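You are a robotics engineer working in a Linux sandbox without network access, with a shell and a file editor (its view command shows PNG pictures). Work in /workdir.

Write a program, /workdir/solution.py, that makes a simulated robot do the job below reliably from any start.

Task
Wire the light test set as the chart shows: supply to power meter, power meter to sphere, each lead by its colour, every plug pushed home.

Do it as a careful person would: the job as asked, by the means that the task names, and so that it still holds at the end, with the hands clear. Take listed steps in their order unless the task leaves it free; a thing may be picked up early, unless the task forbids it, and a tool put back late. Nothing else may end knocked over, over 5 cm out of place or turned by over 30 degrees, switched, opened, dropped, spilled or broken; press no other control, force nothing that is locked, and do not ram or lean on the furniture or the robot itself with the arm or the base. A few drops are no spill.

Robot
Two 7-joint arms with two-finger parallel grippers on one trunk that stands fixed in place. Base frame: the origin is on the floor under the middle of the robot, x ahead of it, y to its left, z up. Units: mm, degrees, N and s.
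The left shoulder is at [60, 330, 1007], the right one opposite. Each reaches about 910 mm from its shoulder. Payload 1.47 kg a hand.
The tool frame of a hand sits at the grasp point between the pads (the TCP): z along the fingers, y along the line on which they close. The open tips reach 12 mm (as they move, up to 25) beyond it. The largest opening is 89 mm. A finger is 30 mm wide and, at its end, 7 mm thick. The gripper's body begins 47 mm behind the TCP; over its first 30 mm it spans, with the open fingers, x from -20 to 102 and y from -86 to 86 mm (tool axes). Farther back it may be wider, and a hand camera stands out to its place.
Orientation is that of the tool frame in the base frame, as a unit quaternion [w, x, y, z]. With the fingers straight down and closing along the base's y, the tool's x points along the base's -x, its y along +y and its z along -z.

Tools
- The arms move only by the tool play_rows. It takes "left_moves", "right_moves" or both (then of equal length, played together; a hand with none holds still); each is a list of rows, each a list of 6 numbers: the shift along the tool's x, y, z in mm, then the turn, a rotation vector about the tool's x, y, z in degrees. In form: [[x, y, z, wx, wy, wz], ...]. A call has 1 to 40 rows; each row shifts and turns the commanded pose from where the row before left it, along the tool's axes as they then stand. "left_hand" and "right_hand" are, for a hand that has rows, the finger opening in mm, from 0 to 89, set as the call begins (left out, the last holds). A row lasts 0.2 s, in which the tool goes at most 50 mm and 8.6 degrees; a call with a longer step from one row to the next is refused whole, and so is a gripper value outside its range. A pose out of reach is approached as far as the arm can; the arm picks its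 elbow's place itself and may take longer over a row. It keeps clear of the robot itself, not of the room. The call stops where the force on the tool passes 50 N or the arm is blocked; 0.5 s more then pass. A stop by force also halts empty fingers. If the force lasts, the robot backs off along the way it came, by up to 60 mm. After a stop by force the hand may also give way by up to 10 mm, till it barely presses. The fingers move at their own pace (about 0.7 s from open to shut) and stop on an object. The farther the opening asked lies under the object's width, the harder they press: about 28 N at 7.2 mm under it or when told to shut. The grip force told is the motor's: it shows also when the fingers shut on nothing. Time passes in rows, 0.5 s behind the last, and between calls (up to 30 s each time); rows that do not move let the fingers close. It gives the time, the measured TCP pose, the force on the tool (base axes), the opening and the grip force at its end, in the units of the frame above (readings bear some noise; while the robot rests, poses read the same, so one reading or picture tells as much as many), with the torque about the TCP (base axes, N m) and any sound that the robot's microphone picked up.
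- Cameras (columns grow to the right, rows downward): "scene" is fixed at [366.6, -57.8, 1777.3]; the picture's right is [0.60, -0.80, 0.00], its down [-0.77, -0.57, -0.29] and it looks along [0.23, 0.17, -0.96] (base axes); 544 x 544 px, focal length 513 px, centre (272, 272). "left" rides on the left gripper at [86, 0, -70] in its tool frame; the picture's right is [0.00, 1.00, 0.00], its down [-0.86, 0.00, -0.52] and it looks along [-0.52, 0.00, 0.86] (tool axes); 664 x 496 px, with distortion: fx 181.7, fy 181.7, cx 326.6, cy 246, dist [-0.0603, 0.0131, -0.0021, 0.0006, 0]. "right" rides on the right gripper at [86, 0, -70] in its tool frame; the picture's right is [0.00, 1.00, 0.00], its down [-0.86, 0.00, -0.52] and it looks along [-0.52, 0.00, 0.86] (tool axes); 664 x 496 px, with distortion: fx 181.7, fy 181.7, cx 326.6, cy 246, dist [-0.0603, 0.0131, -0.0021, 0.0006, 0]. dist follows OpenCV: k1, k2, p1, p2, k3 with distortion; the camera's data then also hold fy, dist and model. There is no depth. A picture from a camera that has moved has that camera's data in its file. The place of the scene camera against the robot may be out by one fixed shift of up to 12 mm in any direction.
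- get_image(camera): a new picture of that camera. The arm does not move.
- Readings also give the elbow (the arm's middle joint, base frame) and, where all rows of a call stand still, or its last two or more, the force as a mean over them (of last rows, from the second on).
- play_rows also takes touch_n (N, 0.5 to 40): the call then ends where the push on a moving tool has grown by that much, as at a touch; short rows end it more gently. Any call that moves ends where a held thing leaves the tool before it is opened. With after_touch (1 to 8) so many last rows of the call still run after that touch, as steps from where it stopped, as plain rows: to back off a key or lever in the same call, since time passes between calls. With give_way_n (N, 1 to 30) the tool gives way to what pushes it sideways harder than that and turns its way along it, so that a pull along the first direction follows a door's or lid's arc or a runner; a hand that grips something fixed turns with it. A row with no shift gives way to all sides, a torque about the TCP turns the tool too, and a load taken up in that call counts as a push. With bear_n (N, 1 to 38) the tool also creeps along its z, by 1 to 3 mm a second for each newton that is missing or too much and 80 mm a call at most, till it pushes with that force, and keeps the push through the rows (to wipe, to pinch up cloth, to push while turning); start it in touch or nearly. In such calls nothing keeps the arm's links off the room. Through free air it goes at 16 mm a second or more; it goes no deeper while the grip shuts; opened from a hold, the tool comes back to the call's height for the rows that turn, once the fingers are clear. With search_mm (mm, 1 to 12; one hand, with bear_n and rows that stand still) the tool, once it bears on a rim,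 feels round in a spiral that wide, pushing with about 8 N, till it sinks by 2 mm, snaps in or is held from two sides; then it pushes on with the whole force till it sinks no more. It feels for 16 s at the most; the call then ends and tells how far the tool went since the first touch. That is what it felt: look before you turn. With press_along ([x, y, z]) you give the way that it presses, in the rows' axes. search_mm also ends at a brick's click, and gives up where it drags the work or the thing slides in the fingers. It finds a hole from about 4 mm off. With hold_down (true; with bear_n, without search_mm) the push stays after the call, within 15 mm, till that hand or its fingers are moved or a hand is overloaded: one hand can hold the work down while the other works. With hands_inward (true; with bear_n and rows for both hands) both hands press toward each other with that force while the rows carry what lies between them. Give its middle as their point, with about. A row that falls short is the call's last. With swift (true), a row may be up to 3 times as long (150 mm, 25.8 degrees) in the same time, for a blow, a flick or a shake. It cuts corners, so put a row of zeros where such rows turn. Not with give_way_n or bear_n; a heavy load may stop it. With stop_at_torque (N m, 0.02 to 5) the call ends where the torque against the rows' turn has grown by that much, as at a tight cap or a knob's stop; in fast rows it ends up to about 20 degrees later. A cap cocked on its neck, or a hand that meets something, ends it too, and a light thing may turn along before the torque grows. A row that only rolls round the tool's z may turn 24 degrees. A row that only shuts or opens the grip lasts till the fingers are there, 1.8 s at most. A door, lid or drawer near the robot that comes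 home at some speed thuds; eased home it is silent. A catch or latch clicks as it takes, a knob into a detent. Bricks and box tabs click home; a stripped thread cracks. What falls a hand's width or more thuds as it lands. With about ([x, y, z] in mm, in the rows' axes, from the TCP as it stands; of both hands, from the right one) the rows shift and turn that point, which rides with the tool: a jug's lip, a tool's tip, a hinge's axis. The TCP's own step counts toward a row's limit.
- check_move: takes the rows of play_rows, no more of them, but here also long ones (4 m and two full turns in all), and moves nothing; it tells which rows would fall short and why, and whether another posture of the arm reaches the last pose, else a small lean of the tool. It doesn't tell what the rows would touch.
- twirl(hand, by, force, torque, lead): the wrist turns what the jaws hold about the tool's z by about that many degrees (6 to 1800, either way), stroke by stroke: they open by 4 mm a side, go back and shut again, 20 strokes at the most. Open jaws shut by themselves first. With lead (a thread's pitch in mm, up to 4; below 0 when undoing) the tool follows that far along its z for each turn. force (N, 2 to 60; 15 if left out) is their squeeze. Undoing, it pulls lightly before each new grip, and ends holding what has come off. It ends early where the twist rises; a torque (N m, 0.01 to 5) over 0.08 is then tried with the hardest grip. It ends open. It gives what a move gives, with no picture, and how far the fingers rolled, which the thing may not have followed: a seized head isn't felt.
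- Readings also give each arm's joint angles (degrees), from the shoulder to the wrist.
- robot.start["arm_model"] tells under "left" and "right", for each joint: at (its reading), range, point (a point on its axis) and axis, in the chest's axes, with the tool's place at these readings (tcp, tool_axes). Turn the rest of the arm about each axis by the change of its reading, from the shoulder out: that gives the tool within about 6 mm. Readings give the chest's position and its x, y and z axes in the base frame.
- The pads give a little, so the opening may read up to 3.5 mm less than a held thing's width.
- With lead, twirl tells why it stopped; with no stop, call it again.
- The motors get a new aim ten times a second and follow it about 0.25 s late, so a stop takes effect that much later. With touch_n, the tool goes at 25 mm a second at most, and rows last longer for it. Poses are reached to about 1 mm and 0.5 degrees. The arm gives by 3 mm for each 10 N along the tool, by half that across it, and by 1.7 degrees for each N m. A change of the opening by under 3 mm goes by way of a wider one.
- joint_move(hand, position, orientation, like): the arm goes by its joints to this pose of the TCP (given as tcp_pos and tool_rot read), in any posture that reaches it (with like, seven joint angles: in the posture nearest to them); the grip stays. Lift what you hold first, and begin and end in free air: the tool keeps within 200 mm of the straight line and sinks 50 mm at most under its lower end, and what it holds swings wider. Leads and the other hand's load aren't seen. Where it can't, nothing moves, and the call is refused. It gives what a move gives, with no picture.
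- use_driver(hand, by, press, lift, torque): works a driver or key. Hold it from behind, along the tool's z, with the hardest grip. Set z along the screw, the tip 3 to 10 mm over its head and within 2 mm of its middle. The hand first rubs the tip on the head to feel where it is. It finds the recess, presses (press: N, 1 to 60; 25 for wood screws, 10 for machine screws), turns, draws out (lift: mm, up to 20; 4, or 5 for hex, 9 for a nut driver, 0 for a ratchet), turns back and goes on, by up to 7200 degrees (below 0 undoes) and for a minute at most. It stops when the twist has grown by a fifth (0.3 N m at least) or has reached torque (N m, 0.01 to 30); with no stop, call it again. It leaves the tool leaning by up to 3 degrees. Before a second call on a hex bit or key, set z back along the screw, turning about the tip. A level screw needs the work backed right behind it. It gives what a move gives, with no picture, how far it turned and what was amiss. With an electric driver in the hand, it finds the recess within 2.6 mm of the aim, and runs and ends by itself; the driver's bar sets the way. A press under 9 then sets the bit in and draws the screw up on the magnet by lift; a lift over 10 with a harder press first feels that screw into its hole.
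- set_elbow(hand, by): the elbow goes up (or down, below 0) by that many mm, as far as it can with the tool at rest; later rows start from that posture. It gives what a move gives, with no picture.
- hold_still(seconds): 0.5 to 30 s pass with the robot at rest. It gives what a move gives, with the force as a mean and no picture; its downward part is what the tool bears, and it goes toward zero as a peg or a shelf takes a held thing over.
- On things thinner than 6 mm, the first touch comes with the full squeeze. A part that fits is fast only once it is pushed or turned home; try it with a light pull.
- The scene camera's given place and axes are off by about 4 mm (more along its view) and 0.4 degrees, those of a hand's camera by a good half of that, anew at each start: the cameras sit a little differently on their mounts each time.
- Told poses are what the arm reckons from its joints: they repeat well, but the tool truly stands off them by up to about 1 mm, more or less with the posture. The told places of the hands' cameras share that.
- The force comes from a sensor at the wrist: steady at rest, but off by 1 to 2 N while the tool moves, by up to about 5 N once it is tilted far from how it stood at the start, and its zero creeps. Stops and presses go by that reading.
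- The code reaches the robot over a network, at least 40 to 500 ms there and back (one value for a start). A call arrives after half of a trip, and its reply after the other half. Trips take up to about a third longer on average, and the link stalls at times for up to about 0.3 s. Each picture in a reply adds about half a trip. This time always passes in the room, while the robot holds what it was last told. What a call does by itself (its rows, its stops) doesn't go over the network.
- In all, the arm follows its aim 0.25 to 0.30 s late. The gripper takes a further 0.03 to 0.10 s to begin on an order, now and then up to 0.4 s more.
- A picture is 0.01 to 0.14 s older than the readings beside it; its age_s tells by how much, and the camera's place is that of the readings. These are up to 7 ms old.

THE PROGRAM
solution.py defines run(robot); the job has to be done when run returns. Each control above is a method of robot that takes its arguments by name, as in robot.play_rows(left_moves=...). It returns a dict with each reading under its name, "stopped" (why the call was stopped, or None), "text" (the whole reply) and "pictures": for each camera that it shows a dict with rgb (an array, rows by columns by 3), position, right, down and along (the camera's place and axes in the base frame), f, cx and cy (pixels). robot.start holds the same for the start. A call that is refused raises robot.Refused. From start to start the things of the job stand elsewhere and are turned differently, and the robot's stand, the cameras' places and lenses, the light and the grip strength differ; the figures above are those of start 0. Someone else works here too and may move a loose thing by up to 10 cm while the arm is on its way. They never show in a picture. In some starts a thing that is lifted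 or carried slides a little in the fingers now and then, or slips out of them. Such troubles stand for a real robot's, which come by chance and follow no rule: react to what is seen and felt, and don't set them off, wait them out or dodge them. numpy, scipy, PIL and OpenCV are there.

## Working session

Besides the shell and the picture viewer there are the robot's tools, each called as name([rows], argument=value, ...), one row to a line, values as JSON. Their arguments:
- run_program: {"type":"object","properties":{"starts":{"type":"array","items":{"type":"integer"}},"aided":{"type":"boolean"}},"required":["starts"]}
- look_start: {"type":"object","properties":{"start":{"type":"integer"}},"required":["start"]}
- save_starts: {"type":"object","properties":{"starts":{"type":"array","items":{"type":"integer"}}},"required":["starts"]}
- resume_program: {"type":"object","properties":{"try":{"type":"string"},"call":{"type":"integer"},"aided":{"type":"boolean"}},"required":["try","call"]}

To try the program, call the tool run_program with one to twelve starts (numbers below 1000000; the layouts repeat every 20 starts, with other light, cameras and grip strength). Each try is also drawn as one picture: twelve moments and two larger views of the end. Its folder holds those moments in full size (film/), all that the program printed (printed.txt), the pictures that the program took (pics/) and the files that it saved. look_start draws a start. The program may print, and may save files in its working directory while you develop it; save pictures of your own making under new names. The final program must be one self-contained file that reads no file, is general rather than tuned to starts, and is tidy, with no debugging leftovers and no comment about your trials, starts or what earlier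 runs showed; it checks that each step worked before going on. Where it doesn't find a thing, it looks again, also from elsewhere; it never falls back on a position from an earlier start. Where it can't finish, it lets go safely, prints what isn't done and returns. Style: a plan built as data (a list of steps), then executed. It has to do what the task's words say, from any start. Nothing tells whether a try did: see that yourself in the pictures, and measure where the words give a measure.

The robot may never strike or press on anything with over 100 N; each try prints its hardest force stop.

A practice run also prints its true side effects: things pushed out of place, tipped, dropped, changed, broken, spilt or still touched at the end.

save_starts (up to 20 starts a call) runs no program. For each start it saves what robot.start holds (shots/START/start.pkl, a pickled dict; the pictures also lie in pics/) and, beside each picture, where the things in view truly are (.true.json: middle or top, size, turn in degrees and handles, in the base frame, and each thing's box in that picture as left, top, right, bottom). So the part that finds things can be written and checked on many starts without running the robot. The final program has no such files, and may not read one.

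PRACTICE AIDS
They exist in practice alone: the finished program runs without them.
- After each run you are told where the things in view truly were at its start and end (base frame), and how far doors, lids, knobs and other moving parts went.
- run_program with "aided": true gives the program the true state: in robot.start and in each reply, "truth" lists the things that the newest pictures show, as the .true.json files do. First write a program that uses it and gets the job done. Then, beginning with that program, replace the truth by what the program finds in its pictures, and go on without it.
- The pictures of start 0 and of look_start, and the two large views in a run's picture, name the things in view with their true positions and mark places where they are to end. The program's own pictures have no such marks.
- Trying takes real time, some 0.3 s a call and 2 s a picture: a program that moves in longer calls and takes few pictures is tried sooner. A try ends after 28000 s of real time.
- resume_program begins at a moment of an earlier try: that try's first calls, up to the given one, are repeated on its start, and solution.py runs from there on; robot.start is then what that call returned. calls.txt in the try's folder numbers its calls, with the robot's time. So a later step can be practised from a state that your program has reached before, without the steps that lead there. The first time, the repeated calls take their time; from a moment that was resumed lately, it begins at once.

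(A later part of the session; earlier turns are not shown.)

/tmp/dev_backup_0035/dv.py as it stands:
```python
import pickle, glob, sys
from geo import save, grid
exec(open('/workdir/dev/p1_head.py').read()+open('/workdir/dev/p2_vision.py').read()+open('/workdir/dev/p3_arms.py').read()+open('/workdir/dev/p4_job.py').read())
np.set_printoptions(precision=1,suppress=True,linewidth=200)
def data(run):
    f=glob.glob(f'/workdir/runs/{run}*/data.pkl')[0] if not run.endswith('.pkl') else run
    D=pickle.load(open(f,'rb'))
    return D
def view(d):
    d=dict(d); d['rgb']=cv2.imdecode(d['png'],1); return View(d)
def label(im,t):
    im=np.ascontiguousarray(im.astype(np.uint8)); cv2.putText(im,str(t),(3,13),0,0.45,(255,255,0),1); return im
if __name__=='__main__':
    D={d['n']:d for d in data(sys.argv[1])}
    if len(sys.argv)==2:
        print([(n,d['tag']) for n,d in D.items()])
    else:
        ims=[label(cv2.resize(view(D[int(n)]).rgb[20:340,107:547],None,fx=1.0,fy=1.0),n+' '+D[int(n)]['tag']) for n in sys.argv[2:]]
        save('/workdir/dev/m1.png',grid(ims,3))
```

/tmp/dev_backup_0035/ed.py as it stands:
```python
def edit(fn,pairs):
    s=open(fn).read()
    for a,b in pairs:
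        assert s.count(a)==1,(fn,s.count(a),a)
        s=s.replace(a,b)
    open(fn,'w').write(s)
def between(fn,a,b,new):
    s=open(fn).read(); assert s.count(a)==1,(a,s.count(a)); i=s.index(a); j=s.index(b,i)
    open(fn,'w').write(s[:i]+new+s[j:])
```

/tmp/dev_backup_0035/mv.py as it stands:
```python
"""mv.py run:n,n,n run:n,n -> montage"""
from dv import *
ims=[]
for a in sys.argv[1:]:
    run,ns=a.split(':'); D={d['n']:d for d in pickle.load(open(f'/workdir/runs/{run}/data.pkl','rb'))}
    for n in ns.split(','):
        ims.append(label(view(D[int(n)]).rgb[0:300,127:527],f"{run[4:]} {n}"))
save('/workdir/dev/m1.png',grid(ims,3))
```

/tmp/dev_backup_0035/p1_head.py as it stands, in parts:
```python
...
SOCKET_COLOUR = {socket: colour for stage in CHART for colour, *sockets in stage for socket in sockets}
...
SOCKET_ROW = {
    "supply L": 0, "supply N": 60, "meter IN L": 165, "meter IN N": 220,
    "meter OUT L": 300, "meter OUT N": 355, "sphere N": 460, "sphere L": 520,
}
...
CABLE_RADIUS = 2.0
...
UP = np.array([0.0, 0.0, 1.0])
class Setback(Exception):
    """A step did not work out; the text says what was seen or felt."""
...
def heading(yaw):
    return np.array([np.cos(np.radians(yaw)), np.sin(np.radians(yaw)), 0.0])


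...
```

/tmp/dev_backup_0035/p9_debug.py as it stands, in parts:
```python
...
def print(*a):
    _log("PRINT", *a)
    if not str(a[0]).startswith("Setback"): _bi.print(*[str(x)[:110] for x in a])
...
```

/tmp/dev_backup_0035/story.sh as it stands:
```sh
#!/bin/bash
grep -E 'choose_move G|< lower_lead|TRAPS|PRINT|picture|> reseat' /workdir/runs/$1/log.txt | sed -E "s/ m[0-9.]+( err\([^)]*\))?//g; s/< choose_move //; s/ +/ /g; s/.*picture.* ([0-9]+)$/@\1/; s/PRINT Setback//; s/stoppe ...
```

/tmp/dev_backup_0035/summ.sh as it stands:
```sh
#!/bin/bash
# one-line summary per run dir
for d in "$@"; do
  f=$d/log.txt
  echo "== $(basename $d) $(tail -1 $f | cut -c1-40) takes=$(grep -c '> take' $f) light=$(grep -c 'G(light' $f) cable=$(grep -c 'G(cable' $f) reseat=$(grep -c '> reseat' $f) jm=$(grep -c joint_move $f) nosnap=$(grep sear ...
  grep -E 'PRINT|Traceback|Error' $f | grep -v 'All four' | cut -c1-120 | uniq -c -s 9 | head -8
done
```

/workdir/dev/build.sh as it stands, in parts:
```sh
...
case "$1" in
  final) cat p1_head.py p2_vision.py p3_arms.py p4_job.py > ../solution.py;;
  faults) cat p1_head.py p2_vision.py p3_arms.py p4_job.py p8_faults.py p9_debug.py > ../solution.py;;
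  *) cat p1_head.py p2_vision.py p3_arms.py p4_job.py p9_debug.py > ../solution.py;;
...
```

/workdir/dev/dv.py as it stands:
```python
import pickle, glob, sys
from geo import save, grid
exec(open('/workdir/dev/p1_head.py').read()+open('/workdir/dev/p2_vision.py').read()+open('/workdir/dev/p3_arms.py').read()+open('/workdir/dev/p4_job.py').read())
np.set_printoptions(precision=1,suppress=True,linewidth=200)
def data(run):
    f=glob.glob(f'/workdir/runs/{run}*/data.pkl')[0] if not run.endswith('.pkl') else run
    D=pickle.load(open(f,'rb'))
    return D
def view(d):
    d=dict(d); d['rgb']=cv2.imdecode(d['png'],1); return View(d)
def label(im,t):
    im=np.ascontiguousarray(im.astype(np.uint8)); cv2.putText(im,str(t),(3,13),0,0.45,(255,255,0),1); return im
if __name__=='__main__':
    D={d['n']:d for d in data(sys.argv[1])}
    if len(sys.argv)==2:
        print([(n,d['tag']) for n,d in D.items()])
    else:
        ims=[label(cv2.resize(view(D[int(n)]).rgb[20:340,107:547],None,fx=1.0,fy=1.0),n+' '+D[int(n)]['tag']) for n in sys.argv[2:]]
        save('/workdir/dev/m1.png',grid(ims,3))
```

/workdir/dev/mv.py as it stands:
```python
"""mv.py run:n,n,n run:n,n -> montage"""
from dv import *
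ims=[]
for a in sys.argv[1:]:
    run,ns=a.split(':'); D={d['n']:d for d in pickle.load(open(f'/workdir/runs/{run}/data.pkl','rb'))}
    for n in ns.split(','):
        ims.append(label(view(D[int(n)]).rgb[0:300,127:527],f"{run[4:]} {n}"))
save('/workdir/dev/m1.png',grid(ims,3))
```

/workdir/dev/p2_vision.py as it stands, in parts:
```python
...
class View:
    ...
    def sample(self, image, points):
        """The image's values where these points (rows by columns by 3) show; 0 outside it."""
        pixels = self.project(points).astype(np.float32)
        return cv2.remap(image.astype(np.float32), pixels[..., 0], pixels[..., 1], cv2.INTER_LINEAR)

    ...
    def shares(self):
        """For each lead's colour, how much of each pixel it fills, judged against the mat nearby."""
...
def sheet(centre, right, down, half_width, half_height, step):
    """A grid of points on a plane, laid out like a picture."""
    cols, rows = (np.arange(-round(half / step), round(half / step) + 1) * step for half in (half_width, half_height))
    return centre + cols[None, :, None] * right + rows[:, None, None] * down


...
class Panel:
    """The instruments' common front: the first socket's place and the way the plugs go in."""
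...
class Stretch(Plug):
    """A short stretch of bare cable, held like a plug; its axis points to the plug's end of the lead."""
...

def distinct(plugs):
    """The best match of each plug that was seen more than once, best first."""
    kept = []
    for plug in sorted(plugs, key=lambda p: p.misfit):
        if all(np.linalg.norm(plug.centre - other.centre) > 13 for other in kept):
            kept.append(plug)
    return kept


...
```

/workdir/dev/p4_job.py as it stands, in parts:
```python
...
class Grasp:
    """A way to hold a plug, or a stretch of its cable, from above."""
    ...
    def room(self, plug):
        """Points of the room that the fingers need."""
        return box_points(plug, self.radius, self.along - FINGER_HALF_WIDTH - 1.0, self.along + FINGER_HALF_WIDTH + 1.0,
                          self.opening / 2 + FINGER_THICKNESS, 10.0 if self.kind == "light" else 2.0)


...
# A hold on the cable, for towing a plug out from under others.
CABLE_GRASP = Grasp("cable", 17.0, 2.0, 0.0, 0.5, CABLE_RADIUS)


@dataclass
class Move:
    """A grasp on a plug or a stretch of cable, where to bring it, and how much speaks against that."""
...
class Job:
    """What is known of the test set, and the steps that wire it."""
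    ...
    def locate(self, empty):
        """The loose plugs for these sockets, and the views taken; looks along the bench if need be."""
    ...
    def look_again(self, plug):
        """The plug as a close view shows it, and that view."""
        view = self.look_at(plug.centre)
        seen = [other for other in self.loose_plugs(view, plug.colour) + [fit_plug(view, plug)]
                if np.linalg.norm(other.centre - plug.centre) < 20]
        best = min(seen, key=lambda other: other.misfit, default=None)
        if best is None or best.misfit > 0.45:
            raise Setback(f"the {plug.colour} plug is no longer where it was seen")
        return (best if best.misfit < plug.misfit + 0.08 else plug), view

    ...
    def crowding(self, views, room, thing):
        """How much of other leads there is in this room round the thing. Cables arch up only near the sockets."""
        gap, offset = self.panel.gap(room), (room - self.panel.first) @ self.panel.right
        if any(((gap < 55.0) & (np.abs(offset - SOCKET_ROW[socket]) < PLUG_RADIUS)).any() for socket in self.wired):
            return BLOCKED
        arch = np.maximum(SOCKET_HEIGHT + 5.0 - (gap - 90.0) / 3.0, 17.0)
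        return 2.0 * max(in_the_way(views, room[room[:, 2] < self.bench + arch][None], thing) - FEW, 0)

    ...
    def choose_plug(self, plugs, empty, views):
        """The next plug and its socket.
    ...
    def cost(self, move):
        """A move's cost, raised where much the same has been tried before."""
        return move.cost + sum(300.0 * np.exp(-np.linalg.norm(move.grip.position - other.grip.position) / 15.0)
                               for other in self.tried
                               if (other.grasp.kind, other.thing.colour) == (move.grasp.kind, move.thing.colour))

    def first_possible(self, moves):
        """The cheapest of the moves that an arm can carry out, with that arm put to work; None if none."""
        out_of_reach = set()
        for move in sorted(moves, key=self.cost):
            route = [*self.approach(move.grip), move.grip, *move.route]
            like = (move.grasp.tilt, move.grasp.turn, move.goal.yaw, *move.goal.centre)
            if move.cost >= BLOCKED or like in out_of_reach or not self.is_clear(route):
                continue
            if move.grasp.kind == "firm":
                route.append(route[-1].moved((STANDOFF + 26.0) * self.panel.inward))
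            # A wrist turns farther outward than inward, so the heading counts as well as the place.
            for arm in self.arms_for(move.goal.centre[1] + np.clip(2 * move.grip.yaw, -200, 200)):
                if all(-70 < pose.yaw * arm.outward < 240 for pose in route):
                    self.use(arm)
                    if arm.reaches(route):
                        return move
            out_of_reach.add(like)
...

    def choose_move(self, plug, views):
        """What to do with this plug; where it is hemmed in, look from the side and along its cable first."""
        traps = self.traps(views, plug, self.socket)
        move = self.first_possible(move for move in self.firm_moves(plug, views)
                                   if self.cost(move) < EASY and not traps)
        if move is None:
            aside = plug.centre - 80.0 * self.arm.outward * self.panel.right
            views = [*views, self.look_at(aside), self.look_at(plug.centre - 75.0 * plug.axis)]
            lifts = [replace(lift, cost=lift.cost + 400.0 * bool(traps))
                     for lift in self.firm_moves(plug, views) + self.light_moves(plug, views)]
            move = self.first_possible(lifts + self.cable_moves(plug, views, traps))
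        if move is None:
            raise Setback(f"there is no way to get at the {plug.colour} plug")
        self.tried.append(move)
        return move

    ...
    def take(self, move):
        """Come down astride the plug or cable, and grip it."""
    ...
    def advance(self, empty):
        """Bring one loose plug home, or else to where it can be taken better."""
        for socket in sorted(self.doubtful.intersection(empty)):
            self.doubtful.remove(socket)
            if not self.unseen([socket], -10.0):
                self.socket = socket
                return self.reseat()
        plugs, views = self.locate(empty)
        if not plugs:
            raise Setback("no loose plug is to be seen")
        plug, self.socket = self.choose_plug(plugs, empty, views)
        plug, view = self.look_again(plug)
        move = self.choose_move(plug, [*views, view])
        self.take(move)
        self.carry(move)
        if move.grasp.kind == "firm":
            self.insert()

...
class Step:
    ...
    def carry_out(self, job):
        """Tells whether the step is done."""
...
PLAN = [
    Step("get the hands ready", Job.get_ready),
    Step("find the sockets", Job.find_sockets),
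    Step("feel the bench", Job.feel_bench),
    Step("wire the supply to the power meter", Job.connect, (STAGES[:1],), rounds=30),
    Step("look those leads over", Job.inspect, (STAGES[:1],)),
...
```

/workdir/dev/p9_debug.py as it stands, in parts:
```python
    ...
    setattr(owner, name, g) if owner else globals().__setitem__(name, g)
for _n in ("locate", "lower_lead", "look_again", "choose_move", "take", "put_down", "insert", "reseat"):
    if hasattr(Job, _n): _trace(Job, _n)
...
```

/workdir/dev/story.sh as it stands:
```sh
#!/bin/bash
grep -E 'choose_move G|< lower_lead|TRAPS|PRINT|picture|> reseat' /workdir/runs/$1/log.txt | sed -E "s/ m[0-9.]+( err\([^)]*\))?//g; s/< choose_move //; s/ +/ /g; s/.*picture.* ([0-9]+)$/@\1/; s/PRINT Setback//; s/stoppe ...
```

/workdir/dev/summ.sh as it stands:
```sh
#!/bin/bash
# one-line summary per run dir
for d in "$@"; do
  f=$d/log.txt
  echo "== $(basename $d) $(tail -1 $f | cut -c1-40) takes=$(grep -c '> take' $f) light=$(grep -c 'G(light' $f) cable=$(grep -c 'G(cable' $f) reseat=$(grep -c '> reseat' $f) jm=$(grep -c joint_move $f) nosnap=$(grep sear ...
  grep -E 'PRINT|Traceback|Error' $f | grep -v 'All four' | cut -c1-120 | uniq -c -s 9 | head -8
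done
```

run_program(starts=[121,122,123,124,125,126,127,128,129,130])

```text
start 121: the program ran to its end; ended at 875 s after 347 calls; force stops 0; side effects: none; picture: runs/032_start121/film.png
truly, at the start (base frame, mm): red lead middle [449.0, 257.0, 742.0]; red plug middle [572.0, 277.0, 747.0], turned -105.0 degrees; red plug middle [546.0, 180.0, 747.0], turned -105.0 degrees; black lead middle [429.0, -39.0, 743.0]; black plug middle [556.0, -39.0, 747.0], turned -112.0 degrees; black plug middle [513.0, -128.0, 747.0], turned -114.0 degrees; yellow lead middle [482.0, -97.0, 742.0]; yellow plug middle [605.0, -112.0, 747.0], turned -121.0 degrees; yellow plug middle [554.0, -198.0, 747.0], turned -121.0 degrees; blue lead middle [449.0, -289.0, 742.0]; blue plug middle [565.0, -243.0, 747.0], turned -92.0 degrees; blue plug middle [561.0, -343.0, 747.0], turned -92.0 degrees
truly, at the end (base frame, mm): red lead middle [544.0, 125.0, 759.0]; red plug middle [652.0, 210.0, 780.0], turned -90.0 degrees; red plug middle [652.0, 45.0, 780.0], turned -90.0 degrees; black lead middle [543.0, 72.0, 761.0]; black plug middle [652.0, 150.0, 780.0], turned -90.0 degrees; black plug middle [652.0, -10.0, 780.0], turned -91.0 degrees; yellow lead middle [551.0, -199.0, 760.0]; yellow plug middle [652.0, -90.0, 780.0], turned -90.0 degrees; yellow plug middle [652.0, -310.0, 780.0], turned -90.0 degrees; blue lead middle [541.0, -191.0, 759.0]; blue plug middle [652.0, -145.0, 780.0], turned -90.0 degrees; blue plug middle [652.0, -250.0, 780.0], turned -91.0 degrees
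All four leads are wired as the chart shows.

start 122: the program ran to its end; ended at 975 s after 417 calls; force stops 0; side effects: none; picture: runs/032_start122/film.png
truly, at the start (base frame, mm): red lead middle [420.0, 31.0, 742.0]; red plug middle [544.0, 39.0, 747.0], turned -110.0 degrees; red plug middle [508.0, -58.0, 747.0], turned -108.0 degrees; black lead middle [480.0, -58.0, 743.0]; black plug middle [600.0, -28.0, 747.0], turned -100.0 degrees; black plug middle [584.0, -127.0, 747.0], turned -100.0 degrees; yellow lead middle [481.0, -184.0, 742.0]; yellow plug middle [605.0, -185.0, 747.0], turned -114.0 degrees; yellow plug middle [564.0, -277.0, 747.0], turned -114.0 degrees; blue lead middle [457.0, -462.0, 742.0]; blue plug middle [544.0, -373.0, 747.0], turned -68.0 degrees; blue plug middle [581.0, -466.0, 747.0], turned -68.0 degrees
truly, at the end (base frame, mm): red lead middle [544.0, 31.0, 760.0]; red plug middle [652.0, 110.0, 780.0], turned -90.0 degrees; red plug middle [652.0, -55.0, 780.0], turned -90.0 degrees; black lead middle [543.0, -31.0, 760.0]; black plug middle [652.0, 50.0, 780.0], turned -90.0 degrees; black plug middle [652.0, -110.0, 780.0], turned -90.0 degrees; yellow lead middle [551.0, -299.0, 764.0]; yellow plug middle [652.0, -190.0, 780.0], turned -90.0 degrees; yellow plug middle [652.0, -410.0, 780.0], turned -90.0 degrees; blue lead middle [541.0, -310.0, 759.0]; blue plug middle [652.0, -245.0, 780.0], turned -89.0 degrees; blue plug middle [652.0, -350.0, 780.0], turned -90.0 degrees
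All four leads are wired as the chart shows.

start 123: the program ran to its end; ended at 694 s after 335 calls; force stops 0; side effects: none; picture: runs/032_start123/film.png
truly, at the start (base frame, mm): red lead middle [470.0, 212.0, 742.0]; red plug middle [592.0, 240.0, 747.0], turned -101.0 degrees; red plug middle [573.0, 142.0, 747.0], turned -101.0 degrees; black lead middle [425.0, 37.0, 742.0]; black plug middle [532.0, 100.0, 747.0], turned -83.0 degrees; black plug middle [544.0, 1.0, 747.0], turned -83.0 degrees; yellow lead middle [462.0, -188.0, 742.0]; yellow plug middle [566.0, -119.0, 747.0], turned -80.0 degrees; yellow plug middle [583.0, -218.0, 747.0], turned -80.0 degrees; blue lead middle [448.0, -341.0, 742.0]; blue plug middle [560.0, -286.0, 747.0], turned -88.0 degrees; blue plug middle [564.0, -386.0, 747.0], turned -88.0 degrees
truly, at the end (base frame, mm): red lead middle [544.0, 126.0, 761.0]; red plug middle [652.0, 210.0, 780.0], turned -90.0 degrees; red plug middle [652.0, 45.0, 780.0], turned -90.0 degrees; black lead middle [544.0, 75.0, 760.0]; black plug middle [652.0, 150.0, 780.0], turned -90.0 degrees; black plug middle [652.0, -10.0, 780.0], turned -90.0 degrees; yellow lead middle [551.0, -199.0, 762.0]; yellow plug middle [652.0, -90.0, 780.0], turned -90.0 degrees; yellow plug middle [652.0, -310.0, 780.0], turned -90.0 degrees; blue lead middle [541.0, -200.0, 759.0]; blue plug middle [652.0, -145.0, 780.0], turned -90.0 degrees; blue plug middle [652.0, -250.0, 780.0], turned -90.0 degrees
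All four leads are wired as the chart shows.

start 124: the program ran to its end; ended at 679 s after 309 calls; force stops 0; side effects: none; picture: runs/032_start124/film.png
truly, at the start (base frame, mm): red lead middle [541.0, 271.0, 742.0]; red plug middle [648.0, 335.0, 747.0], turned -83.0 degrees; red plug middle [660.0, 236.0, 747.0], turned -83.0 degrees; black lead middle [507.0, 25.0, 742.0]; black plug middle [599.0, 109.0, 747.0], turned -71.0 degrees; black plug middle [631.0, 15.0, 747.0], turned -71.0 degrees; yellow lead middle [532.0, -130.0, 742.0]; yellow plug middle [626.0, -48.0, 747.0], turned -72.0 degrees; yellow plug middle [656.0, -144.0, 747.0], turned -72.0 degrees; blue lead middle [458.0, -292.0, 742.0]; blue plug middle [551.0, -210.0, 747.0], turned -73.0 degrees; blue plug middle [581.0, -305.0, 747.0], turned -73.0 degrees
truly, at the end (base frame, mm): red lead middle [594.0, 176.0, 760.0]; red plug middle [702.0, 260.0, 780.0], turned -89.0 degrees; red plug middle [702.0, 95.0, 780.0], turned -90.0 degrees; black lead middle [594.0, 118.0, 760.0]; black plug middle [702.0, 200.0, 780.0], turned -90.0 degrees; black plug middle [702.0, 40.0, 780.0], turned -90.0 degrees; yellow lead middle [601.0, -151.0, 762.0]; yellow plug middle [702.0, -40.0, 780.0], turned -90.0 degrees; yellow plug middle [702.0, -260.0, 780.0], turned -90.0 degrees; blue lead middle [591.0, -152.0, 759.0]; blue plug middle [702.0, -95.0, 780.0], turned -90.0 degrees; blue plug middle [702.0, -200.0, 780.0], turned -90.0 degrees
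All four leads are wired as the chart shows.

start 125: the program ran to its end; ended at 852 s after 382 calls; force stops 0; side effects: none; picture: runs/032_start125/film.png
truly, at the start (base frame, mm): red lead middle [401.0, 114.0, 742.0]; red plug middle [511.0, 172.0, 747.0], turned -86.0 degrees; red plug middle [518.0, 72.0, 747.0], turned -86.0 degrees; black lead middle [364.0, -49.0, 743.0]; black plug middle [470.0, 15.0, 747.0], turned -82.0 degrees; black plug middle [483.0, -84.0, 747.0], turned -82.0 degrees; yellow lead middle [397.0, -115.0, 742.0]; yellow plug middle [520.0, -133.0, 747.0], turned -122.0 degrees; yellow plug middle [467.0, -218.0, 747.0], turned -122.0 degrees; blue lead middle [405.0, -377.0, 742.0]; blue plug middle [514.0, -316.0, 747.0], turned -85.0 degrees; blue plug middle [523.0, -416.0, 747.0], turned -85.0 degrees
truly, at the end (base frame, mm): red lead middle [494.0, 77.0, 760.0]; red plug middle [602.0, 160.0, 780.0], turned -90.0 degrees; red plug middle [602.0, -5.0, 780.0], turned -90.0 degrees; black lead middle [493.0, 22.0, 761.0]; black plug middle [602.0, 100.0, 780.0], turned -90.0 degrees; black plug middle [602.0, -60.0, 780.0], turned -90.0 degrees; yellow lead middle [502.0, -249.0, 759.0]; yellow plug middle [602.0, -140.0, 780.0], turned -90.0 degrees; yellow plug middle [602.0, -360.0, 780.0], turned -90.0 degrees; blue lead middle [491.0, -255.0, 760.0]; blue plug middle [602.0, -195.0, 780.0], turned -90.0 degrees; blue plug middle [602.0, -300.0, 780.0], turned -90.0 degrees
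All four leads are wired as the chart shows.

start 126: the program ran to its end; ended at 711 s after 319 calls; force stops 0; side effects: none; picture: runs/032_start126/film.png
truly, at the start (base frame, mm): red lead middle [478.0, 78.0, 744.0]; red plug middle [554.0, 175.0, 747.0], turned -60.0 degrees; red plug middle [603.0, 90.0, 747.0], turned -67.0 degrees; black lead middle [518.0, 8.0, 742.0]; black plug middle [642.0, 19.0, 747.0], turned -108.0 degrees; black plug middle [608.0, -78.0, 747.0], turned -110.0 degrees; yellow lead middle [517.0, -173.0, 742.0]; yellow plug middle [630.0, -121.0, 747.0], turned -89.0 degrees; yellow plug middle [631.0, -220.0, 747.0], turned -89.0 degrees; blue lead middle [534.0, -395.0, 742.0]; blue plug middle [624.0, -309.0, 747.0], turned -70.0 degrees; blue plug middle [658.0, -403.0, 747.0], turned -70.0 degrees
truly, at the end (base frame, mm): red lead middle [594.0, 77.0, 760.0]; red plug middle [702.0, 160.0, 780.0], turned -90.0 degrees; red plug middle [702.0, -5.0, 780.0], turned -90.0 degrees; black lead middle [594.0, 27.0, 760.0]; black plug middle [702.0, 100.0, 780.0], turned -90.0 degrees; black plug middle [702.0, -60.0, 780.0], turned -90.0 degrees; yellow lead middle [601.0, -249.0, 760.0]; yellow plug middle [702.0, -140.0, 780.0], turned -90.0 degrees; yellow plug middle [702.0, -360.0, 780.0], turned -90.0 degrees; blue lead middle [591.0, -243.0, 759.0]; blue plug middle [702.0, -195.0, 780.0], turned -90.0 degrees; blue plug middle [702.0, -300.0, 780.0], turned -90.0 degrees
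All four leads are wired as the chart shows.

start 127: the program ran to its end; ended at 679 s after 315 calls; force stops 0; side effects: none; picture: runs/032_start127/film.png
truly, at the start (base frame, mm): red lead middle [399.0, 157.0, 742.0]; red plug middle [521.0, 182.0, 747.0], turned -102.0 degrees; red plug middle [500.0, 85.0, 747.0], turned -102.0 degrees; black lead middle [490.0, -127.0, 743.0]; black plug middle [607.0, -84.0, 747.0], turned -93.0 degrees; black plug middle [601.0, -184.0, 747.0], turned -94.0 degrees; yellow lead middle [438.0, -190.0, 743.0]; yellow plug middle [552.0, -134.0, 747.0], turned -86.0 degrees; yellow plug middle [550.0, -235.0, 747.0], turned -87.0 degrees; blue lead middle [410.0, -283.0, 743.0]; blue plug middle [529.0, -305.0, 747.0], turned -124.0 degrees; blue plug middle [480.0, -389.0, 747.0], turned -124.0 degrees
truly, at the end (base frame, mm): red lead middle [544.0, 79.0, 759.0]; red plug middle [652.0, 160.0, 780.0], turned -90.0 degrees; red plug middle [652.0, -5.0, 780.0], turned -90.0 degrees; black lead middle [543.0, 21.0, 760.0]; black plug middle [652.0, 100.0, 780.0], turned -90.0 degrees; black plug middle [652.0, -60.0, 780.0], turned -91.0 degrees; yellow lead middle [552.0, -250.0, 759.0]; yellow plug middle [652.0, -140.0, 780.0], turned -90.0 degrees; yellow plug middle [652.0, -360.0, 780.0], turned -90.0 degrees; blue lead middle [540.0, -252.0, 759.0]; blue plug middle [652.0, -195.0, 780.0], turned -89.0 degrees; blue plug middle [652.0, -300.0, 780.0], turned -90.0 degrees
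All four leads are wired as the chart shows.

start 128: the program ran to its end; ended at 1475 s after 1075 calls; force stops 0; side effects: none; picture: runs/032_start128/film.png
truly, at the start (base frame, mm): red lead middle [436.0, 287.0, 742.0]; red plug middle [550.0, 329.0, 747.0], turned -91.0 degrees; red plug middle [548.0, 231.0, 747.0], turned -98.0 degrees; black lead middle [417.0, 174.0, 742.0]; black plug middle [542.0, 182.0, 747.0], turned -103.0 degrees; black plug middle [507.0, 89.0, 747.0], turned -111.0 degrees; yellow lead middle [413.0, -61.0, 743.0]; yellow plug middle [509.0, 20.0, 747.0], turned -75.0 degrees; yellow plug middle [536.0, -77.0, 747.0], turned -73.0 degrees; blue lead middle [383.0, -149.0, 743.0]; blue plug middle [518.0, -162.0, 747.0], turned -108.0 degrees; blue plug middle [454.0, -231.0, 747.0], turned -112.0 degrees
truly, at the end (base frame, mm): red lead middle [494.0, 227.0, 759.0]; red plug middle [602.0, 310.0, 780.0], turned -90.0 degrees; red plug middle [602.0, 145.0, 780.0], turned -90.0 degrees; black lead middle [500.0, 171.0, 760.0]; black plug middle [602.0, 250.0, 780.0], turned -90.0 degrees; black plug middle [602.0, 90.0, 780.0], turned -90.0 degrees; yellow lead middle [478.0, -8.0, 758.0]; yellow plug middle [602.0, 10.0, 779.0], turned -90.0 degrees; yellow plug middle [558.0, 17.0, 783.0], turned -52.0 degrees; blue lead middle [491.0, -92.0, 759.0]; blue plug middle [602.0, -45.0, 780.0], turned -90.0 degrees; blue plug middle [602.0, -150.0, 780.0], turned -90.0 degrees
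Not done: wire the power meter to the sphere; look all leads over; see to any plug that has come loose; clear

start 129: the program ran to its end; ended at 869 s after 352 calls; force stops 0; side effects: none; picture: runs/032_start129/film.png
truly, at the start (base frame, mm): red lead middle [310.0, 292.0, 742.0]; red plug middle [415.0, 360.0, 747.0], turned -81.0 degrees; red plug middle [431.0, 261.0, 747.0], turned -81.0 degrees; black lead middle [393.0, 84.0, 742.0]; black plug middle [498.0, 150.0, 747.0], turned -82.0 degrees; black plug middle [513.0, 51.0, 747.0], turned -82.0 degrees; yellow lead middle [382.0, -71.0, 742.0]; yellow plug middle [479.0, 7.0, 747.0], turned -75.0 degrees; yellow plug middle [505.0, -90.0, 747.0], turned -75.0 degrees; blue lead middle [283.0, -91.0, 743.0]; blue plug middle [404.0, -59.0, 747.0], turned -96.0 degrees; blue plug middle [388.0, -154.0, 747.0], turned -98.0 degrees
truly, at the end (base frame, mm): red lead middle [444.0, 226.0, 759.0]; red plug middle [552.0, 310.0, 780.0], turned -90.0 degrees; red plug middle [552.0, 145.0, 780.0], turned -90.0 degrees; black lead middle [444.0, 170.0, 758.0]; black plug middle [552.0, 250.0, 780.0], turned -90.0 degrees; black plug middle [552.0, 90.0, 780.0], turned -90.0 degrees; yellow lead middle [451.0, -99.0, 761.0]; yellow plug middle [552.0, 10.0, 780.0], turned -90.0 degrees; yellow plug middle [552.0, -210.0, 780.0], turned -90.0 degrees; blue lead middle [441.0, -99.0, 758.0]; blue plug middle [552.0, -45.0, 780.0], turned -90.0 degrees; blue plug middle [552.0, -150.0, 780.0], turned -90.0 degrees
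All four leads are wired as the chart shows.

start 130: the program ran to its end; ended at 806 s after 360 calls; force stops 0; side effects: none; picture: runs/032_start130/film.png
truly, at the start (base frame, mm): red lead middle [434.0, 130.0, 742.0]; red plug middle [544.0, 189.0, 747.0], turned -86.0 degrees; red plug middle [551.0, 90.0, 747.0], turned -86.0 degrees; black lead middle [381.0, -51.0, 742.0]; black plug middle [493.0, 2.0, 747.0], turned -88.0 degrees; black plug middle [496.0, -98.0, 747.0], turned -88.0 degrees; yellow lead middle [420.0, -230.0, 743.0]; yellow plug middle [513.0, -153.0, 747.0], turned -71.0 degrees; yellow plug middle [546.0, -247.0, 747.0], turned -71.0 degrees; blue lead middle [317.0, -212.0, 741.0]; blue plug middle [441.0, -202.0, 747.0], turned -109.0 degrees; blue plug middle [409.0, -296.0, 747.0], turned -109.0 degrees
truly, at the end (base frame, mm): red lead middle [494.0, 79.0, 759.0]; red plug middle [602.0, 160.0, 780.0], turned -90.0 degrees; red plug middle [602.0, -5.0, 780.0], turned -90.0 degrees; black lead middle [493.0, 22.0, 760.0]; black plug middle [602.0, 100.0, 780.0], turned -90.0 degrees; black plug middle [602.0, -60.0, 780.0], turned -90.0 degrees; yellow lead middle [502.0, -246.0, 760.0]; yellow plug middle [602.0, -140.0, 780.0], turned -90.0 degrees; yellow plug middle [602.0, -360.0, 780.0], turned -90.0 degrees; blue lead middle [492.0, -263.0, 760.0]; blue plug middle [602.0, -195.0, 780.0], turned -90.0 degrees; blue plug middle [602.0, -300.0, 780.0], turned -90.0 degrees
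All four leads are wired as the chart shows.
```

```bash
cd /workdir/dev; ./summ.sh ../runs/032_* | cut -c1-150; ./story.sh 032_start128 | head -60
```

```text
== 032_start121 [ 874.8] real seconds 881 takes=13 light=1 cable=1 reseat=0 jm=3 nosnap=0 falseshows=0
      1 [ 144.9] PRINT Setback FAULT drop_route [567.9 245.7 828.8] 20
      1 [ 154.0] PRINT Setback: the lead has slipped out of the fingers.
      1 [ 207.9] PRINT Setback FAULT drop_end [599.7 209.4 802. ] 0
      1 [ 219.4] PRINT Setback: the lead has slipped out of the fingers.
      1 [ 267.0] PRINT Setback FAULT drop_far [627.1 262.7 828.9] 45
      1 [ 277.6] PRINT Setback: the lead has slipped out of the fingers.
      1 [ 436.6] PRINT Setback FAULT slide -6.0
== 032_start122 [ 975.0] real seconds 1041 takes=17 light=2 cable=4 reseat=0 jm=2 nosnap=0 falseshows=0
      1 [ 137.5] PRINT Setback FAULT drop_route [582.4   7.1 828.7] -6
      1 [ 146.2] PRINT Setback: the lead has slipped out of the fingers.
      1 [ 416.5] PRINT Setback FAULT drop_end [599.9 -55.4 801.7] 0
      1 [ 428.1] PRINT Setback: the lead has slipped out of the fingers.
      1 [ 460.3] PRINT Setback FAULT slide -6.0
      1 [ 689.7] PRINT Setback FAULT drop_far [ 523.9 -329.4  828.7] -50
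      1 [ 699.7] PRINT Setback: the lead has slipped out of the fingers.
== 032_start123 [ 693.9] real seconds 812 takes=13 light=0 cable=1 reseat=0 jm=2 nosnap=0 falseshows=0
      1 [  70.0] PRINT Setback FAULT drop_route [574.5 212.  828.6] -1
      1 [  78.0] PRINT Setback: the lead has slipped out of the fingers.
      1 [ 124.1] PRINT Setback FAULT drop_far [597.5 308.5 828.6] -3
      1 [ 134.4] PRINT Setback: the lead has slipped out of the fingers.
      1 [ 211.8] PRINT Setback FAULT slide -6.0
      1 [ 232.5] PRINT Setback: the plug does not sit right in the fingers.
      1 [ 559.3] PRINT Setback FAULT drop_end [598.4 -91.5 801.6] 0
      1 [ 569.4] PRINT Setback: the lead has slipped out of the fingers.
== 032_start124 [ 679.1] real seconds 774 takes=12 light=1 cable=0 reseat=0 jm=2 nosnap=0 falseshows=0
      1 [ 203.4] PRINT Setback FAULT slide -6.0
      1 [ 369.1] PRINT Setback FAULT drop_route [616.3 -48.5 829. ] 13
      1 [ 375.8] PRINT Setback: the lead has slipped out of the fingers.
      1 [ 475.6] PRINT Setback FAULT drop_end [630.8 -39.4 802. ] 0
      1 [ 485.7] PRINT Setback: the lead has slipped out of the fingers.
      1 [ 535.3] PRINT Setback FAULT drop_far [587.5  17.1 829. ] 16
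      1 [ 545.1] PRINT Setback: the lead has slipped out of the fingers.
== 032_start125 [ 851.8] real seconds 893 takes=15 light=1 cable=2 reseat=0 jm=2 nosnap=1 falseshows=0
      1 [ 117.7] PRINT Setback FAULT drop_end [538.2  -5.7 801.4] 0
      1 [ 129.7] PRINT Setback: the lead has slipped out of the fingers.
      1 [ 460.7] PRINT Setback FAULT slide 6.0
      1 [ 485.6] PRINT Setback: the plug does not sit right in the fingers.
      1 [ 665.8] PRINT Setback FAULT drop_far [ 519.7 -490.1  828.6] 19
      1 [ 676.1] PRINT Setback: the lead has slipped out of the fingers.
      1 [ 710.2] PRINT Setback FAULT drop_route [ 529.3 -435.6  828.6] 2
      1 [ 719.3] PRINT Setback: the lead has slipped out of the fingers.
== 032_start126 [ 711.4] real seconds 796 takes=12 light=1 cable=0 reseat=0 jm=3 nosnap=0 falseshows=0
      1 [ 229.5] PRINT Setback FAULT drop_far [622.4 -27.3 828.8] -58
      1 [ 239.3] PRINT Setback: the lead has slipped out of the fingers.
      1 [ 348.2] PRINT Setback FAULT drop_route [ 622.  -139.6  828.8] 0
      1 [ 355.9] PRINT Setback: the lead has slipped out of the fingers.
      1 [ 542.9] PRINT Setback FAULT slide 4.0
      1 [ 613.4] PRINT Setback FAULT drop_end [ 643.2 -300.7  801.4] 0
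      1 [ 626.5] PRINT Setback: the lead has slipped out of the fingers.
== 032_start127 [ 679.0] real seconds 778 takes=12 light=0 cable=1 reseat=0 jm=2 nosnap=1 falseshows=0
      1 [  69.5] PRINT Setback FAULT drop_end [593.1  -4.9 801.6] 0
      1 [  83.0] PRINT Setback: the lead has slipped out of the fingers.
      1 [ 131.1] PRINT Setback FAULT drop_far [437.9 223.6 828.5] 31
      1 [ 141.1] PRINT Setback: the lead has slipped out of the fingers.
      1 [ 531.4] PRINT Setback FAULT drop_route [ 561.8 -196.7  828.5] -3
      1 [ 544.1] PRINT Setback: the lead has slipped out of the fingers.
      1 [ 567.5] PRINT Setback FAULT slide -6.0
== 032_start128 [1474.8] real seconds 1662 takes=12 light=2 cable=0 reseat=0 jm=12 nosnap=1 falseshows=0
      1 [ 200.7] PRINT Setback FAULT drop_route [531.3 197.7 828.5] -16
      1 [ 207.5] PRINT Setback: the lead has slipped out of the fingers.
      1 [ 384.9] PRINT Setback FAULT slide 6.0
      1 [ 406.0] PRINT Setback: the plug does not sit right in the fingers.
      1 [ 588.4] PRINT Setback FAULT drop_far [544.8  13.6 828.5] 18
      1 [ 599.0] PRINT Setback: the lead has slipped out of the fingers.
      2 [ 655.0] PRINT Setback: no loose plug is to be seen.
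      1 [ 726.8] PRINT Setback: the yellow plug is no longer where it was seen.
== 032_start129 [ 868.7] real seconds 921 takes=14 light=1 cable=1 reseat=0 jm=2 nosnap=0 falseshows=0
      1 [ 234.0] PRINT Setback FAULT slide 6.0
      1 [ 258.8] PRINT Setback: the plug does not sit right in the fingers.
      1 [ 532.7] PRINT Setback FAULT drop_far [479.6  86.1 828.7] -2
      1 [ 544.0] PRINT Setback: the lead has slipped out of the fingers.
      1 [ 664.8] PRINT Setback FAULT drop_end [ 475.4 -211.1  801.7] 0
      1 [ 678.2] PRINT Setback: the lead has slipped out of the fingers.
      1 [ 719.2] PRINT Setback FAULT drop_route [ 494.1 -214.1  828.7] -19
      1 [ 726.9] PRINT Setback: the lead has slipped out of the fingers.
== 032_start130 [ 805.7] real seconds 885 takes=14 light=1 cable=2 reseat=0 jm=3 nosnap=0 falseshows=0
      1 [ 107.2] PRINT Setback FAULT slide 4.0
      1 [ 286.0] PRINT Setback FAULT drop_far [ 501.3 -162.   828.7] -60
      1 [ 295.7] PRINT Setback: the lead has slipped out of the fingers.
      1 [ 574.9] PRINT Setback FAULT drop_route [ 524.5 -338.3  828.7] 4
      1 [ 585.2] PRINT Setback: the lead has slipped out of the fingers.
      1 [ 715.0] PRINT Setback FAULT drop_end [ 553.2 -194.9  801.7] 0
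      1 [ 730.6] PRINT Setback: the lead has slipped out of the fingers.
@5 @10 @12 @16 @22 @30 @33 @36
[ 51.0] G(firm o26 t10 a-5 c1.2 r0) cost 0 back 0 <red [548.1 329.9 747.1] -0> to [532.2 309.6 780.1] 0 @44 @54 @57
[ 98.9] G(firm o26 t10 a-5 c1.2 r0) cost 0 back 0 <red [546.3 230.6 747.1] -3> to [533. 144.6 780.1] 0 @65 @75 @78
[ 148.4] G(firm o26 t10 a-5 c1.2 r0) cost 0 back 0 <black [504.8 89.9 747.1] -21> to [533.2 89.6 780.1] 0 @86 @96 @99
[ 189.1] G(firm o26 t10 a-5 c1.2 r0) cost 0 back 0 <black [541.2 184.2 747.1] -19> to [532.5 249.6 780.1] 0
[ 200.7]  FAULT drop_route [531.3 197.7 828.5] -16
[ 207.5] : the lead has slipped out of the fingers. @116 @119 @122 @125
[ 234.6] G(light o26 t4 a-5 c4.8 r0) cost 80 back 0 <black [556.8 196.2 747.1] -4> to [493.6 238.7 759.1] -0 @138 @141
[ 276.9] G(firm o26 t10 a-5 c1.2 r0) cost 0 back 0 <black [509.3 237.4 747.1] -5> to [532.5 249.6 780.1] 0 @149 @164 @170 @173
[ 336.4] < lower_lead yellow @176
[ 338.7] G(firm o26 t10 a-5 c1.2 r0) cost 0 back 0 <blue [ 516.5 -161.3 747.1] -18> to [533.8 -45.4 780.1] 0 @184 @195 @198
[ 384.9] G(firm o26 t10 a-5 c1.2 r0) cost 0 back 0 <blue [ 451.3 -233.8 747.1] -35> to [ 534.2 -150.4 780.1] 0
[ 384.9]  FAULT slide 6.0 @206
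[ 406.0] : the plug does not sit right in the fingers. @215 @218 @221 @224
[ 442.9] G(light o26 t4 a-5 c4.8 r0) cost 80 back 0 <blue [ 529.7 -150.8 747.1] 2> to [ 491.1 -180.8 759.1] 0 @237 @240 @243 @247
[ 493.1] G(firm o26 t10 a-5 c1.2 r0) cost 0 back 0 <blue [ 494.6 -186.8 747.1] -10> to [ 534.2 -150.4 780.1] 0 @256 @267 @270
[ 536.9] G(firm o26 t10 a-5 c1.2 r0) cost 0 back 0 <yellow [506.6 19.1 747.1] 16> to [533.5 9.6 780.1] 0 @278 @288 @291
[ 577.0] G(firm o26 t10 a-5 c1.2 r0) cost 0 back 0 <yellow [534.7 -79.5 747.1] 16> to [ 534.5 -210.4 780.1] 0
[ 588.4]  FAULT drop_far [544.8 13.6 828.5] 18
[ 599.0] : the lead has slipped out of the fingers. @308 @311 @314 @317 @320 @324 @327 @330 @335 @338
[ 655.0] : no loose plug is to be seen. @346 @349 @352 @355 @358 @361 @364 @367 @372 @375
[ 690.6] : no loose plug is to be seen. @383 @386 @389 @392 @395 @398 @401 @404 @409 @412
[ 726.8] : the yellow plug is no longer where it was seen. @417 @420 @425 @429 @434 @437 @442 @445 @450 @453
[ 774.5] : no loose plug is to be seen. @458 @461 @466 @469 @474 @477 @483 @486 @492 @495
[ 820.2] : no loose plug is to be seen. @500 @504 @509 @512 @517 @520 @526 @529 @535 @538
[ 870.2] : no loose plug is to be seen. @544 @548 @553 @556 @561 @564 @570 @573 @579 @582
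[ 917.9] : no loose plug is to be seen. @587 @591 @597 @600 @606 @609 @614 @617 @622 @625
[ 963.6] : no loose plug is to be seen. @631 @634 @639 @642 @647 @650 @655 @658 @663 @666
[1007.9] : no loose plug is to be seen. @671 @674 @680 @683 @689 @692 @695
[1041.0] : the yellow plug is no longer where it was seen. @700 @703 @706
[1054.5] : the yellow plug is no longer where it was seen. @711 @715 @721 @724 @731 @734 @740 @743 @746
[1102.7] : the yellow plug is no longer where it was seen. @751 @755 @758 @761 @767 @770 @775 @778 @783 @786
[1144.2] : no loose plug is to be seen. @792 @795 @800 @803 @808 @811 @814
[1177.1] : the yellow plug is no longer where it was seen. @819 @822 @825
[1190.5] : the yellow plug is no longer where it was seen. @831 @834 @839 @842 @847 @850 @855 @858 @863 @866
[1237.5] : no loose plug is to be seen. @871 @874 @879 @882 @887 @890 @896 @899 @902
[1277.4] : the yellow plug is no longer where it was seen. @909 @912 @915 @918 @924 @927 @932 @935 @940 @943
[1323.3] : no loose plug is to be seen. @949 @952 @957 @960 @965 @968 @971
[1354.8] : the yellow plug is no longer where it was seen. @976 @979 @982
[1367.8] : the yellow plug is no longer where it was seen. @987 @990 @993
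[1379.5] : the yellow plug is no longer where it was seen. @998 @1001 @1004
[1392.6] : the yellow plug is no longer where it was seen. @1009 @1013 @1018 @1021 @1026 @1029 @1034 @1037 @1042 @1045
[1439.5] : no loose plug is to be seen. @1050 @1053 @1059 @1062 @1068 @1071
[1468.4] : the yellow plug is no longer where it was seen.
[1474.8] PRINT Not done: wire the power meter to the sphere; look all leads over; see to any plug that has come loose; clear the hands. 
```

```bash
cd /workdir/dev; python mv.py 032_start128:288,308,311,314,317,320,412,695,706
```

```text
(no output)
```

View /workdir/dev/m1.png

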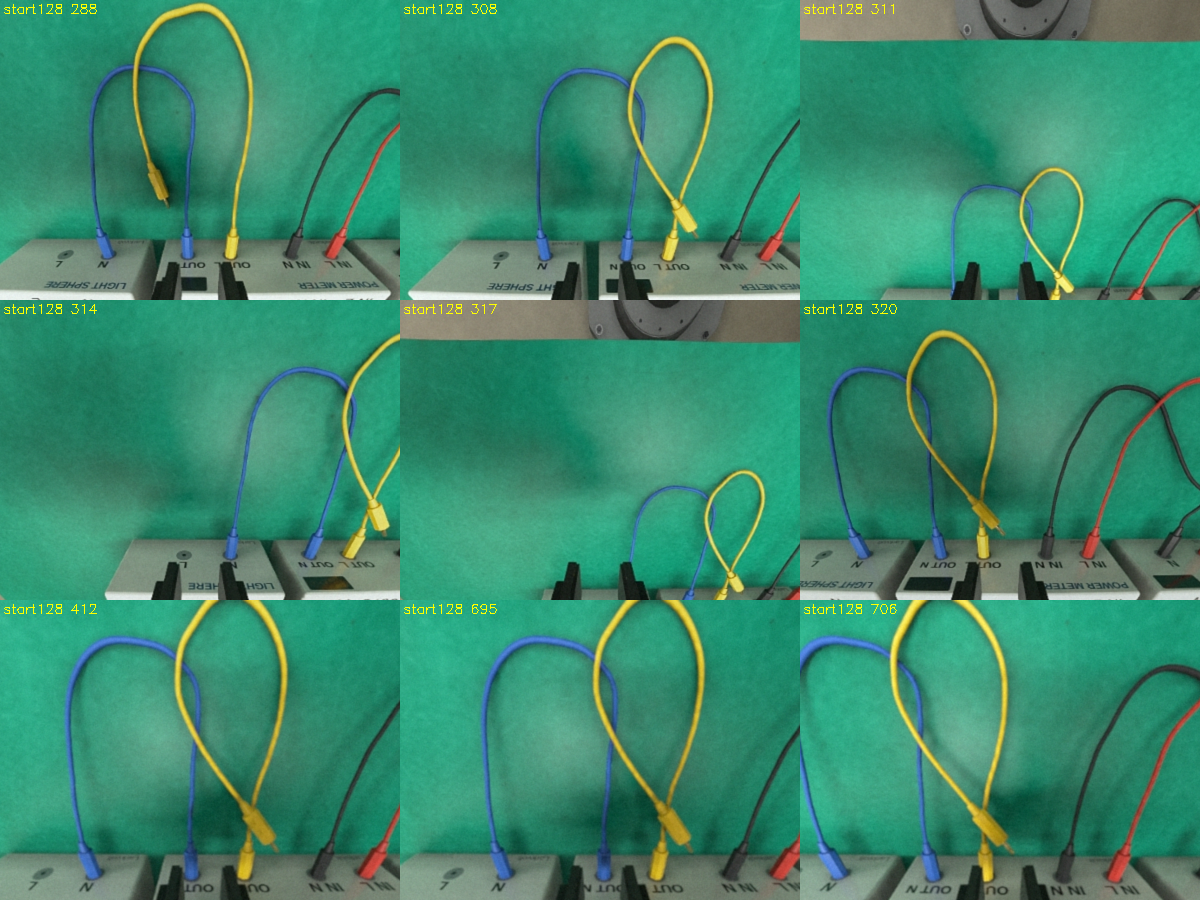

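```bash
cd /workdir/dev; python - <<'E'
from ed import *
edit('p2_vision.py',[('''def distinct(plugs):
''','''def find_stretches(view, colour, bench):
    """Straight stretches of this colour's cable that lie right under the camera."""
    points = sheet(np.array([*view.origin[:2], bench + CABLE_RADIUS]), heading(-90), heading(180), 90, 90, 1.0)
    cable = points[view.sample(view.shares[colour], points) > 0.45]
    for point in cable[::60]:
        near = cable[np.linalg.norm(cable - point, axis=1) < 15.0]
        spread, ways = np.linalg.eigh(np.cov(near[:, :2].T, bias=True))
        if spread[0] < 4.0 and spread[1] > 50.0:
            yield Stretch(colour, near.mean(axis=0), np.degrees(np.arctan2(ways[1, 1], ways[0, 1])))


def distinct(plugs):
''')])
edit('p4_job.py',[
('''CABLE_GRASP = Grasp("cable", 17.0, 2.0, 0.0, 0.5, CABLE_RADIUS)
''','''CABLE_GRASP = Grasp("cable", 17.0, 2.0, 0.0, 0.5, CABLE_RADIUS)
# A wider one, for lifting a cable that may not lie flat.
TUG_GRASP = replace(CABLE_GRASP, kind="tug", opening=26.0)
'''),
('''        """The plug as a close view shows it, and that view."""
''','''        """The plug as a close view shows it, or None if it does not, and that view."""
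'''),
('''            raise Setback(f"the {plug.colour} plug is no longer where it was seen")
        return (best''','''            return None, view
        return (best'''),
('''    def choose_move(self, plug, views):
''','''    def tug_moves(self, views):
        """Moves that shift the lead by its cable, so that a plug which hides or rests on cables comes to lie free."""
        socket = self.panel.socket(self.socket)
        for view in views:
            for grip in find_stretches(view, SOCKET_COLOUR[self.socket], self.bench):
                gap, side = self.panel.gap(grip.centre), np.sign((socket - grip.centre) @ self.panel.right)
                if gap > 110.0:
                    goal = grip.centre + 80.0 * side * self.panel.right + 20.0 * self.panel.inward + 10.0 * UP
                    slant = abs((grip.centre - view.origin) @ heading(grip.yaw + 90))
                    cost = self.crowding(views, TUG_GRASP.room(grip), grip) + slant - 0.5 * gap
                    yield from (Move(replace(TUG_GRASP, turn=turn), grip, replace(grip, centre=goal), cost)
                                for turn in (0, 180, -180) if abs(grip.yaw + turn) < 120)

    def choose_move(self, plug, views):
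'''),
('''        if move is None:
            raise Setback(f"there is no way to get at the {plug.colour} plug")
        self.tried.append(move)
        return move
''','''        return move

    def next_move(self, empty):
        """The next move for these sockets: for a plug in view, or else a tug at the lead of one that is not."""
        plugs, views = self.locate(empty)
        self.socket, move = empty[0], None
        if plugs:
            plug, self.socket = self.choose_plug(plugs, empty, views)
            plug, view = self.look_again(plug)
            views.append(view)
            if plug is not None:
                move = self.choose_move(plug, views)
            elif not self.setbacks[self.socket]:
                raise Setback(f"the plug for {self.socket} is no longer where it was seen")
        move = move or self.first_possible(self.tug_moves(views))
        if move is None:
            raise Setback(f"there is no way to get at the plug for {self.socket}")
        self.tried.append(move)
        return move
'''),
('''        plugs, views = self.locate(empty)
        if not plugs:
            raise Setback("no loose plug is to be seen")
        plug, self.socket = self.choose_plug(plugs, empty, views)
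        plug, view = self.look_again(plug)
        move = self.choose_move(plug, [*views, view])
        self.take(move)
''','''        move = self.next_move(empty)
        self.take(move)
'''),
])
edit('p9_debug.py',[('"choose_move", ','"next_move", ')])
E
sed -i 's/choose_move/next_move/g' story.sh; sed -i "s/cable=\$(grep -c 'G(cable' \$f)/cable=\$(grep -c 'G(cable' \$f) tug=\$(grep -c 'G(tug' \$f)/" summ.sh
awk 'length>120' p[1-4]*.py; grep -n "slipped" -A8 ../runs/032_start128/log.txt | tail -10 | cut -c1-140; grep "< find_panel" ../runs/032_start128/log.txt
cat p1_head.py p2_vision.py p3_arms.py p4_job.py > ../solution.py; cat >> ../solution.py <<'E'

def run(robot):
    job = Job(robot); job.panel = Panel(np.array([615.4, 309.6, 780.1]), 0.15); job.bench = 740.1; job.touches = [740.1]
    job.wired = set(SOCKET_ROW) - {"sphere L"}
    for step in PLAN[:1] + PLAN[5:]:
        print(step.name, step.carry_out(job))
E
cat p9_debug.py >> ../solution.py
```

```text
--
381:[ 599.0] PRINT Setback: the lead has slipped out of the fingers.
382-[ 599.0] > put_down sphere L
383-[ 600.4]     #302 play_rows r 3 {'right_hand': 26.0} p [544.9  13.8 827.8] ytr [18.2  9.8  0.1] F [-0.2  0.1  0.3] w 25.9 J [ -17   52 -
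384-[ 622.1]     #303 play_rows r 19 {'touch_n': 7.0} p [ 400.5 -400.   999.8] ytr [0.1 0.  0. ] F [0.1 0.1 0.1] w 25.9 J [-109   62 -148] 
385-[ 622.9]     #304 play_rows r 1 {} p [ 399.5 -399.7  999.9] ytr [0.1 0.  0. ] F [ 0.1 -0.1  0.3] w 25.9 J [-109   62 -147] 
386-[ 624.0]     #305 play_rows r 2 {} p [ 400.5 -399.9 1000. ] ytr [-0.5  0.1  0.1] F [0.1 0.  0.2] w 25.9 J [-110   61 -148] 
387-[ 624.0] > locate sphere L
388-[ 626.9]     #307 play_rows r 11 {'right_hand': 26.0} p [553.5 -79.7 899.7] ytr [ 0.4  5.  -0.2] F [ 0.1 -0.2  0.5] w 25.9 J [ -33   43 
389-[ 626.9]     picture {'camera': 'right'} 308
[  28.8] < find_panel Panel(first=array([614.2, 310. , 780.2]), yaw=np.float64(0.2506468419004943))
```

```bash
cd /workdir/dev; sed -i 's/\[615.4, 309.6, 780.1\]), 0.15)/[614.2, 310.0, 780.1]), 0.25)/' ../solution.py; grep -c "614.2, 310.0" ../solution.py
```

```text
1
```

resume_program(try="032_start128", call=305)

```text
start 128: the program ran to its end; ended at 945 s after 161 calls; force stops 0; side effects: none; picture: runs/033_start128/film.png
truly, at the start (base frame, mm): red lead middle [436.0, 287.0, 742.0]; red plug middle [550.0, 329.0, 747.0], turned -91.0 degrees; red plug middle [548.0, 231.0, 747.0], turned -98.0 degrees; black lead middle [417.0, 174.0, 742.0]; black plug middle [542.0, 182.0, 747.0], turned -103.0 degrees; black plug middle [507.0, 89.0, 747.0], turned -111.0 degrees; yellow lead middle [413.0, -61.0, 743.0]; yellow plug middle [509.0, 20.0, 747.0], turned -75.0 degrees; yellow plug middle [536.0, -77.0, 747.0], turned -73.0 degrees; blue lead middle [383.0, -149.0, 743.0]; blue plug middle [518.0, -162.0, 747.0], turned -108.0 degrees; blue plug middle [454.0, -231.0, 747.0], turned -112.0 degrees
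truly, at the end (base frame, mm): red lead middle [494.0, 227.0, 759.0]; red plug middle [602.0, 310.0, 780.0], turned -90.0 degrees; red plug middle [602.0, 145.0, 780.0], turned -90.0 degrees; black lead middle [500.0, 171.0, 760.0]; black plug middle [602.0, 250.0, 780.0], turned -90.0 degrees; black plug middle [602.0, 90.0, 780.0], turned -90.0 degrees; yellow lead middle [501.0, -100.0, 763.0]; yellow plug middle [602.0, 10.0, 780.0], turned -90.0 degrees; yellow plug middle [602.0, -210.0, 780.0], turned -90.0 degrees; blue lead middle [491.0, -104.0, 758.0]; blue plug middle [602.0, -45.0, 780.0], turned -90.0 degrees; blue plug middle [602.0, -150.0, 780.0], turned -90.0 degrees
get the hands ready True
wire the power meter to the sphere True
look all leads over True
see to any plug that has come loose True
clear the hands True
```

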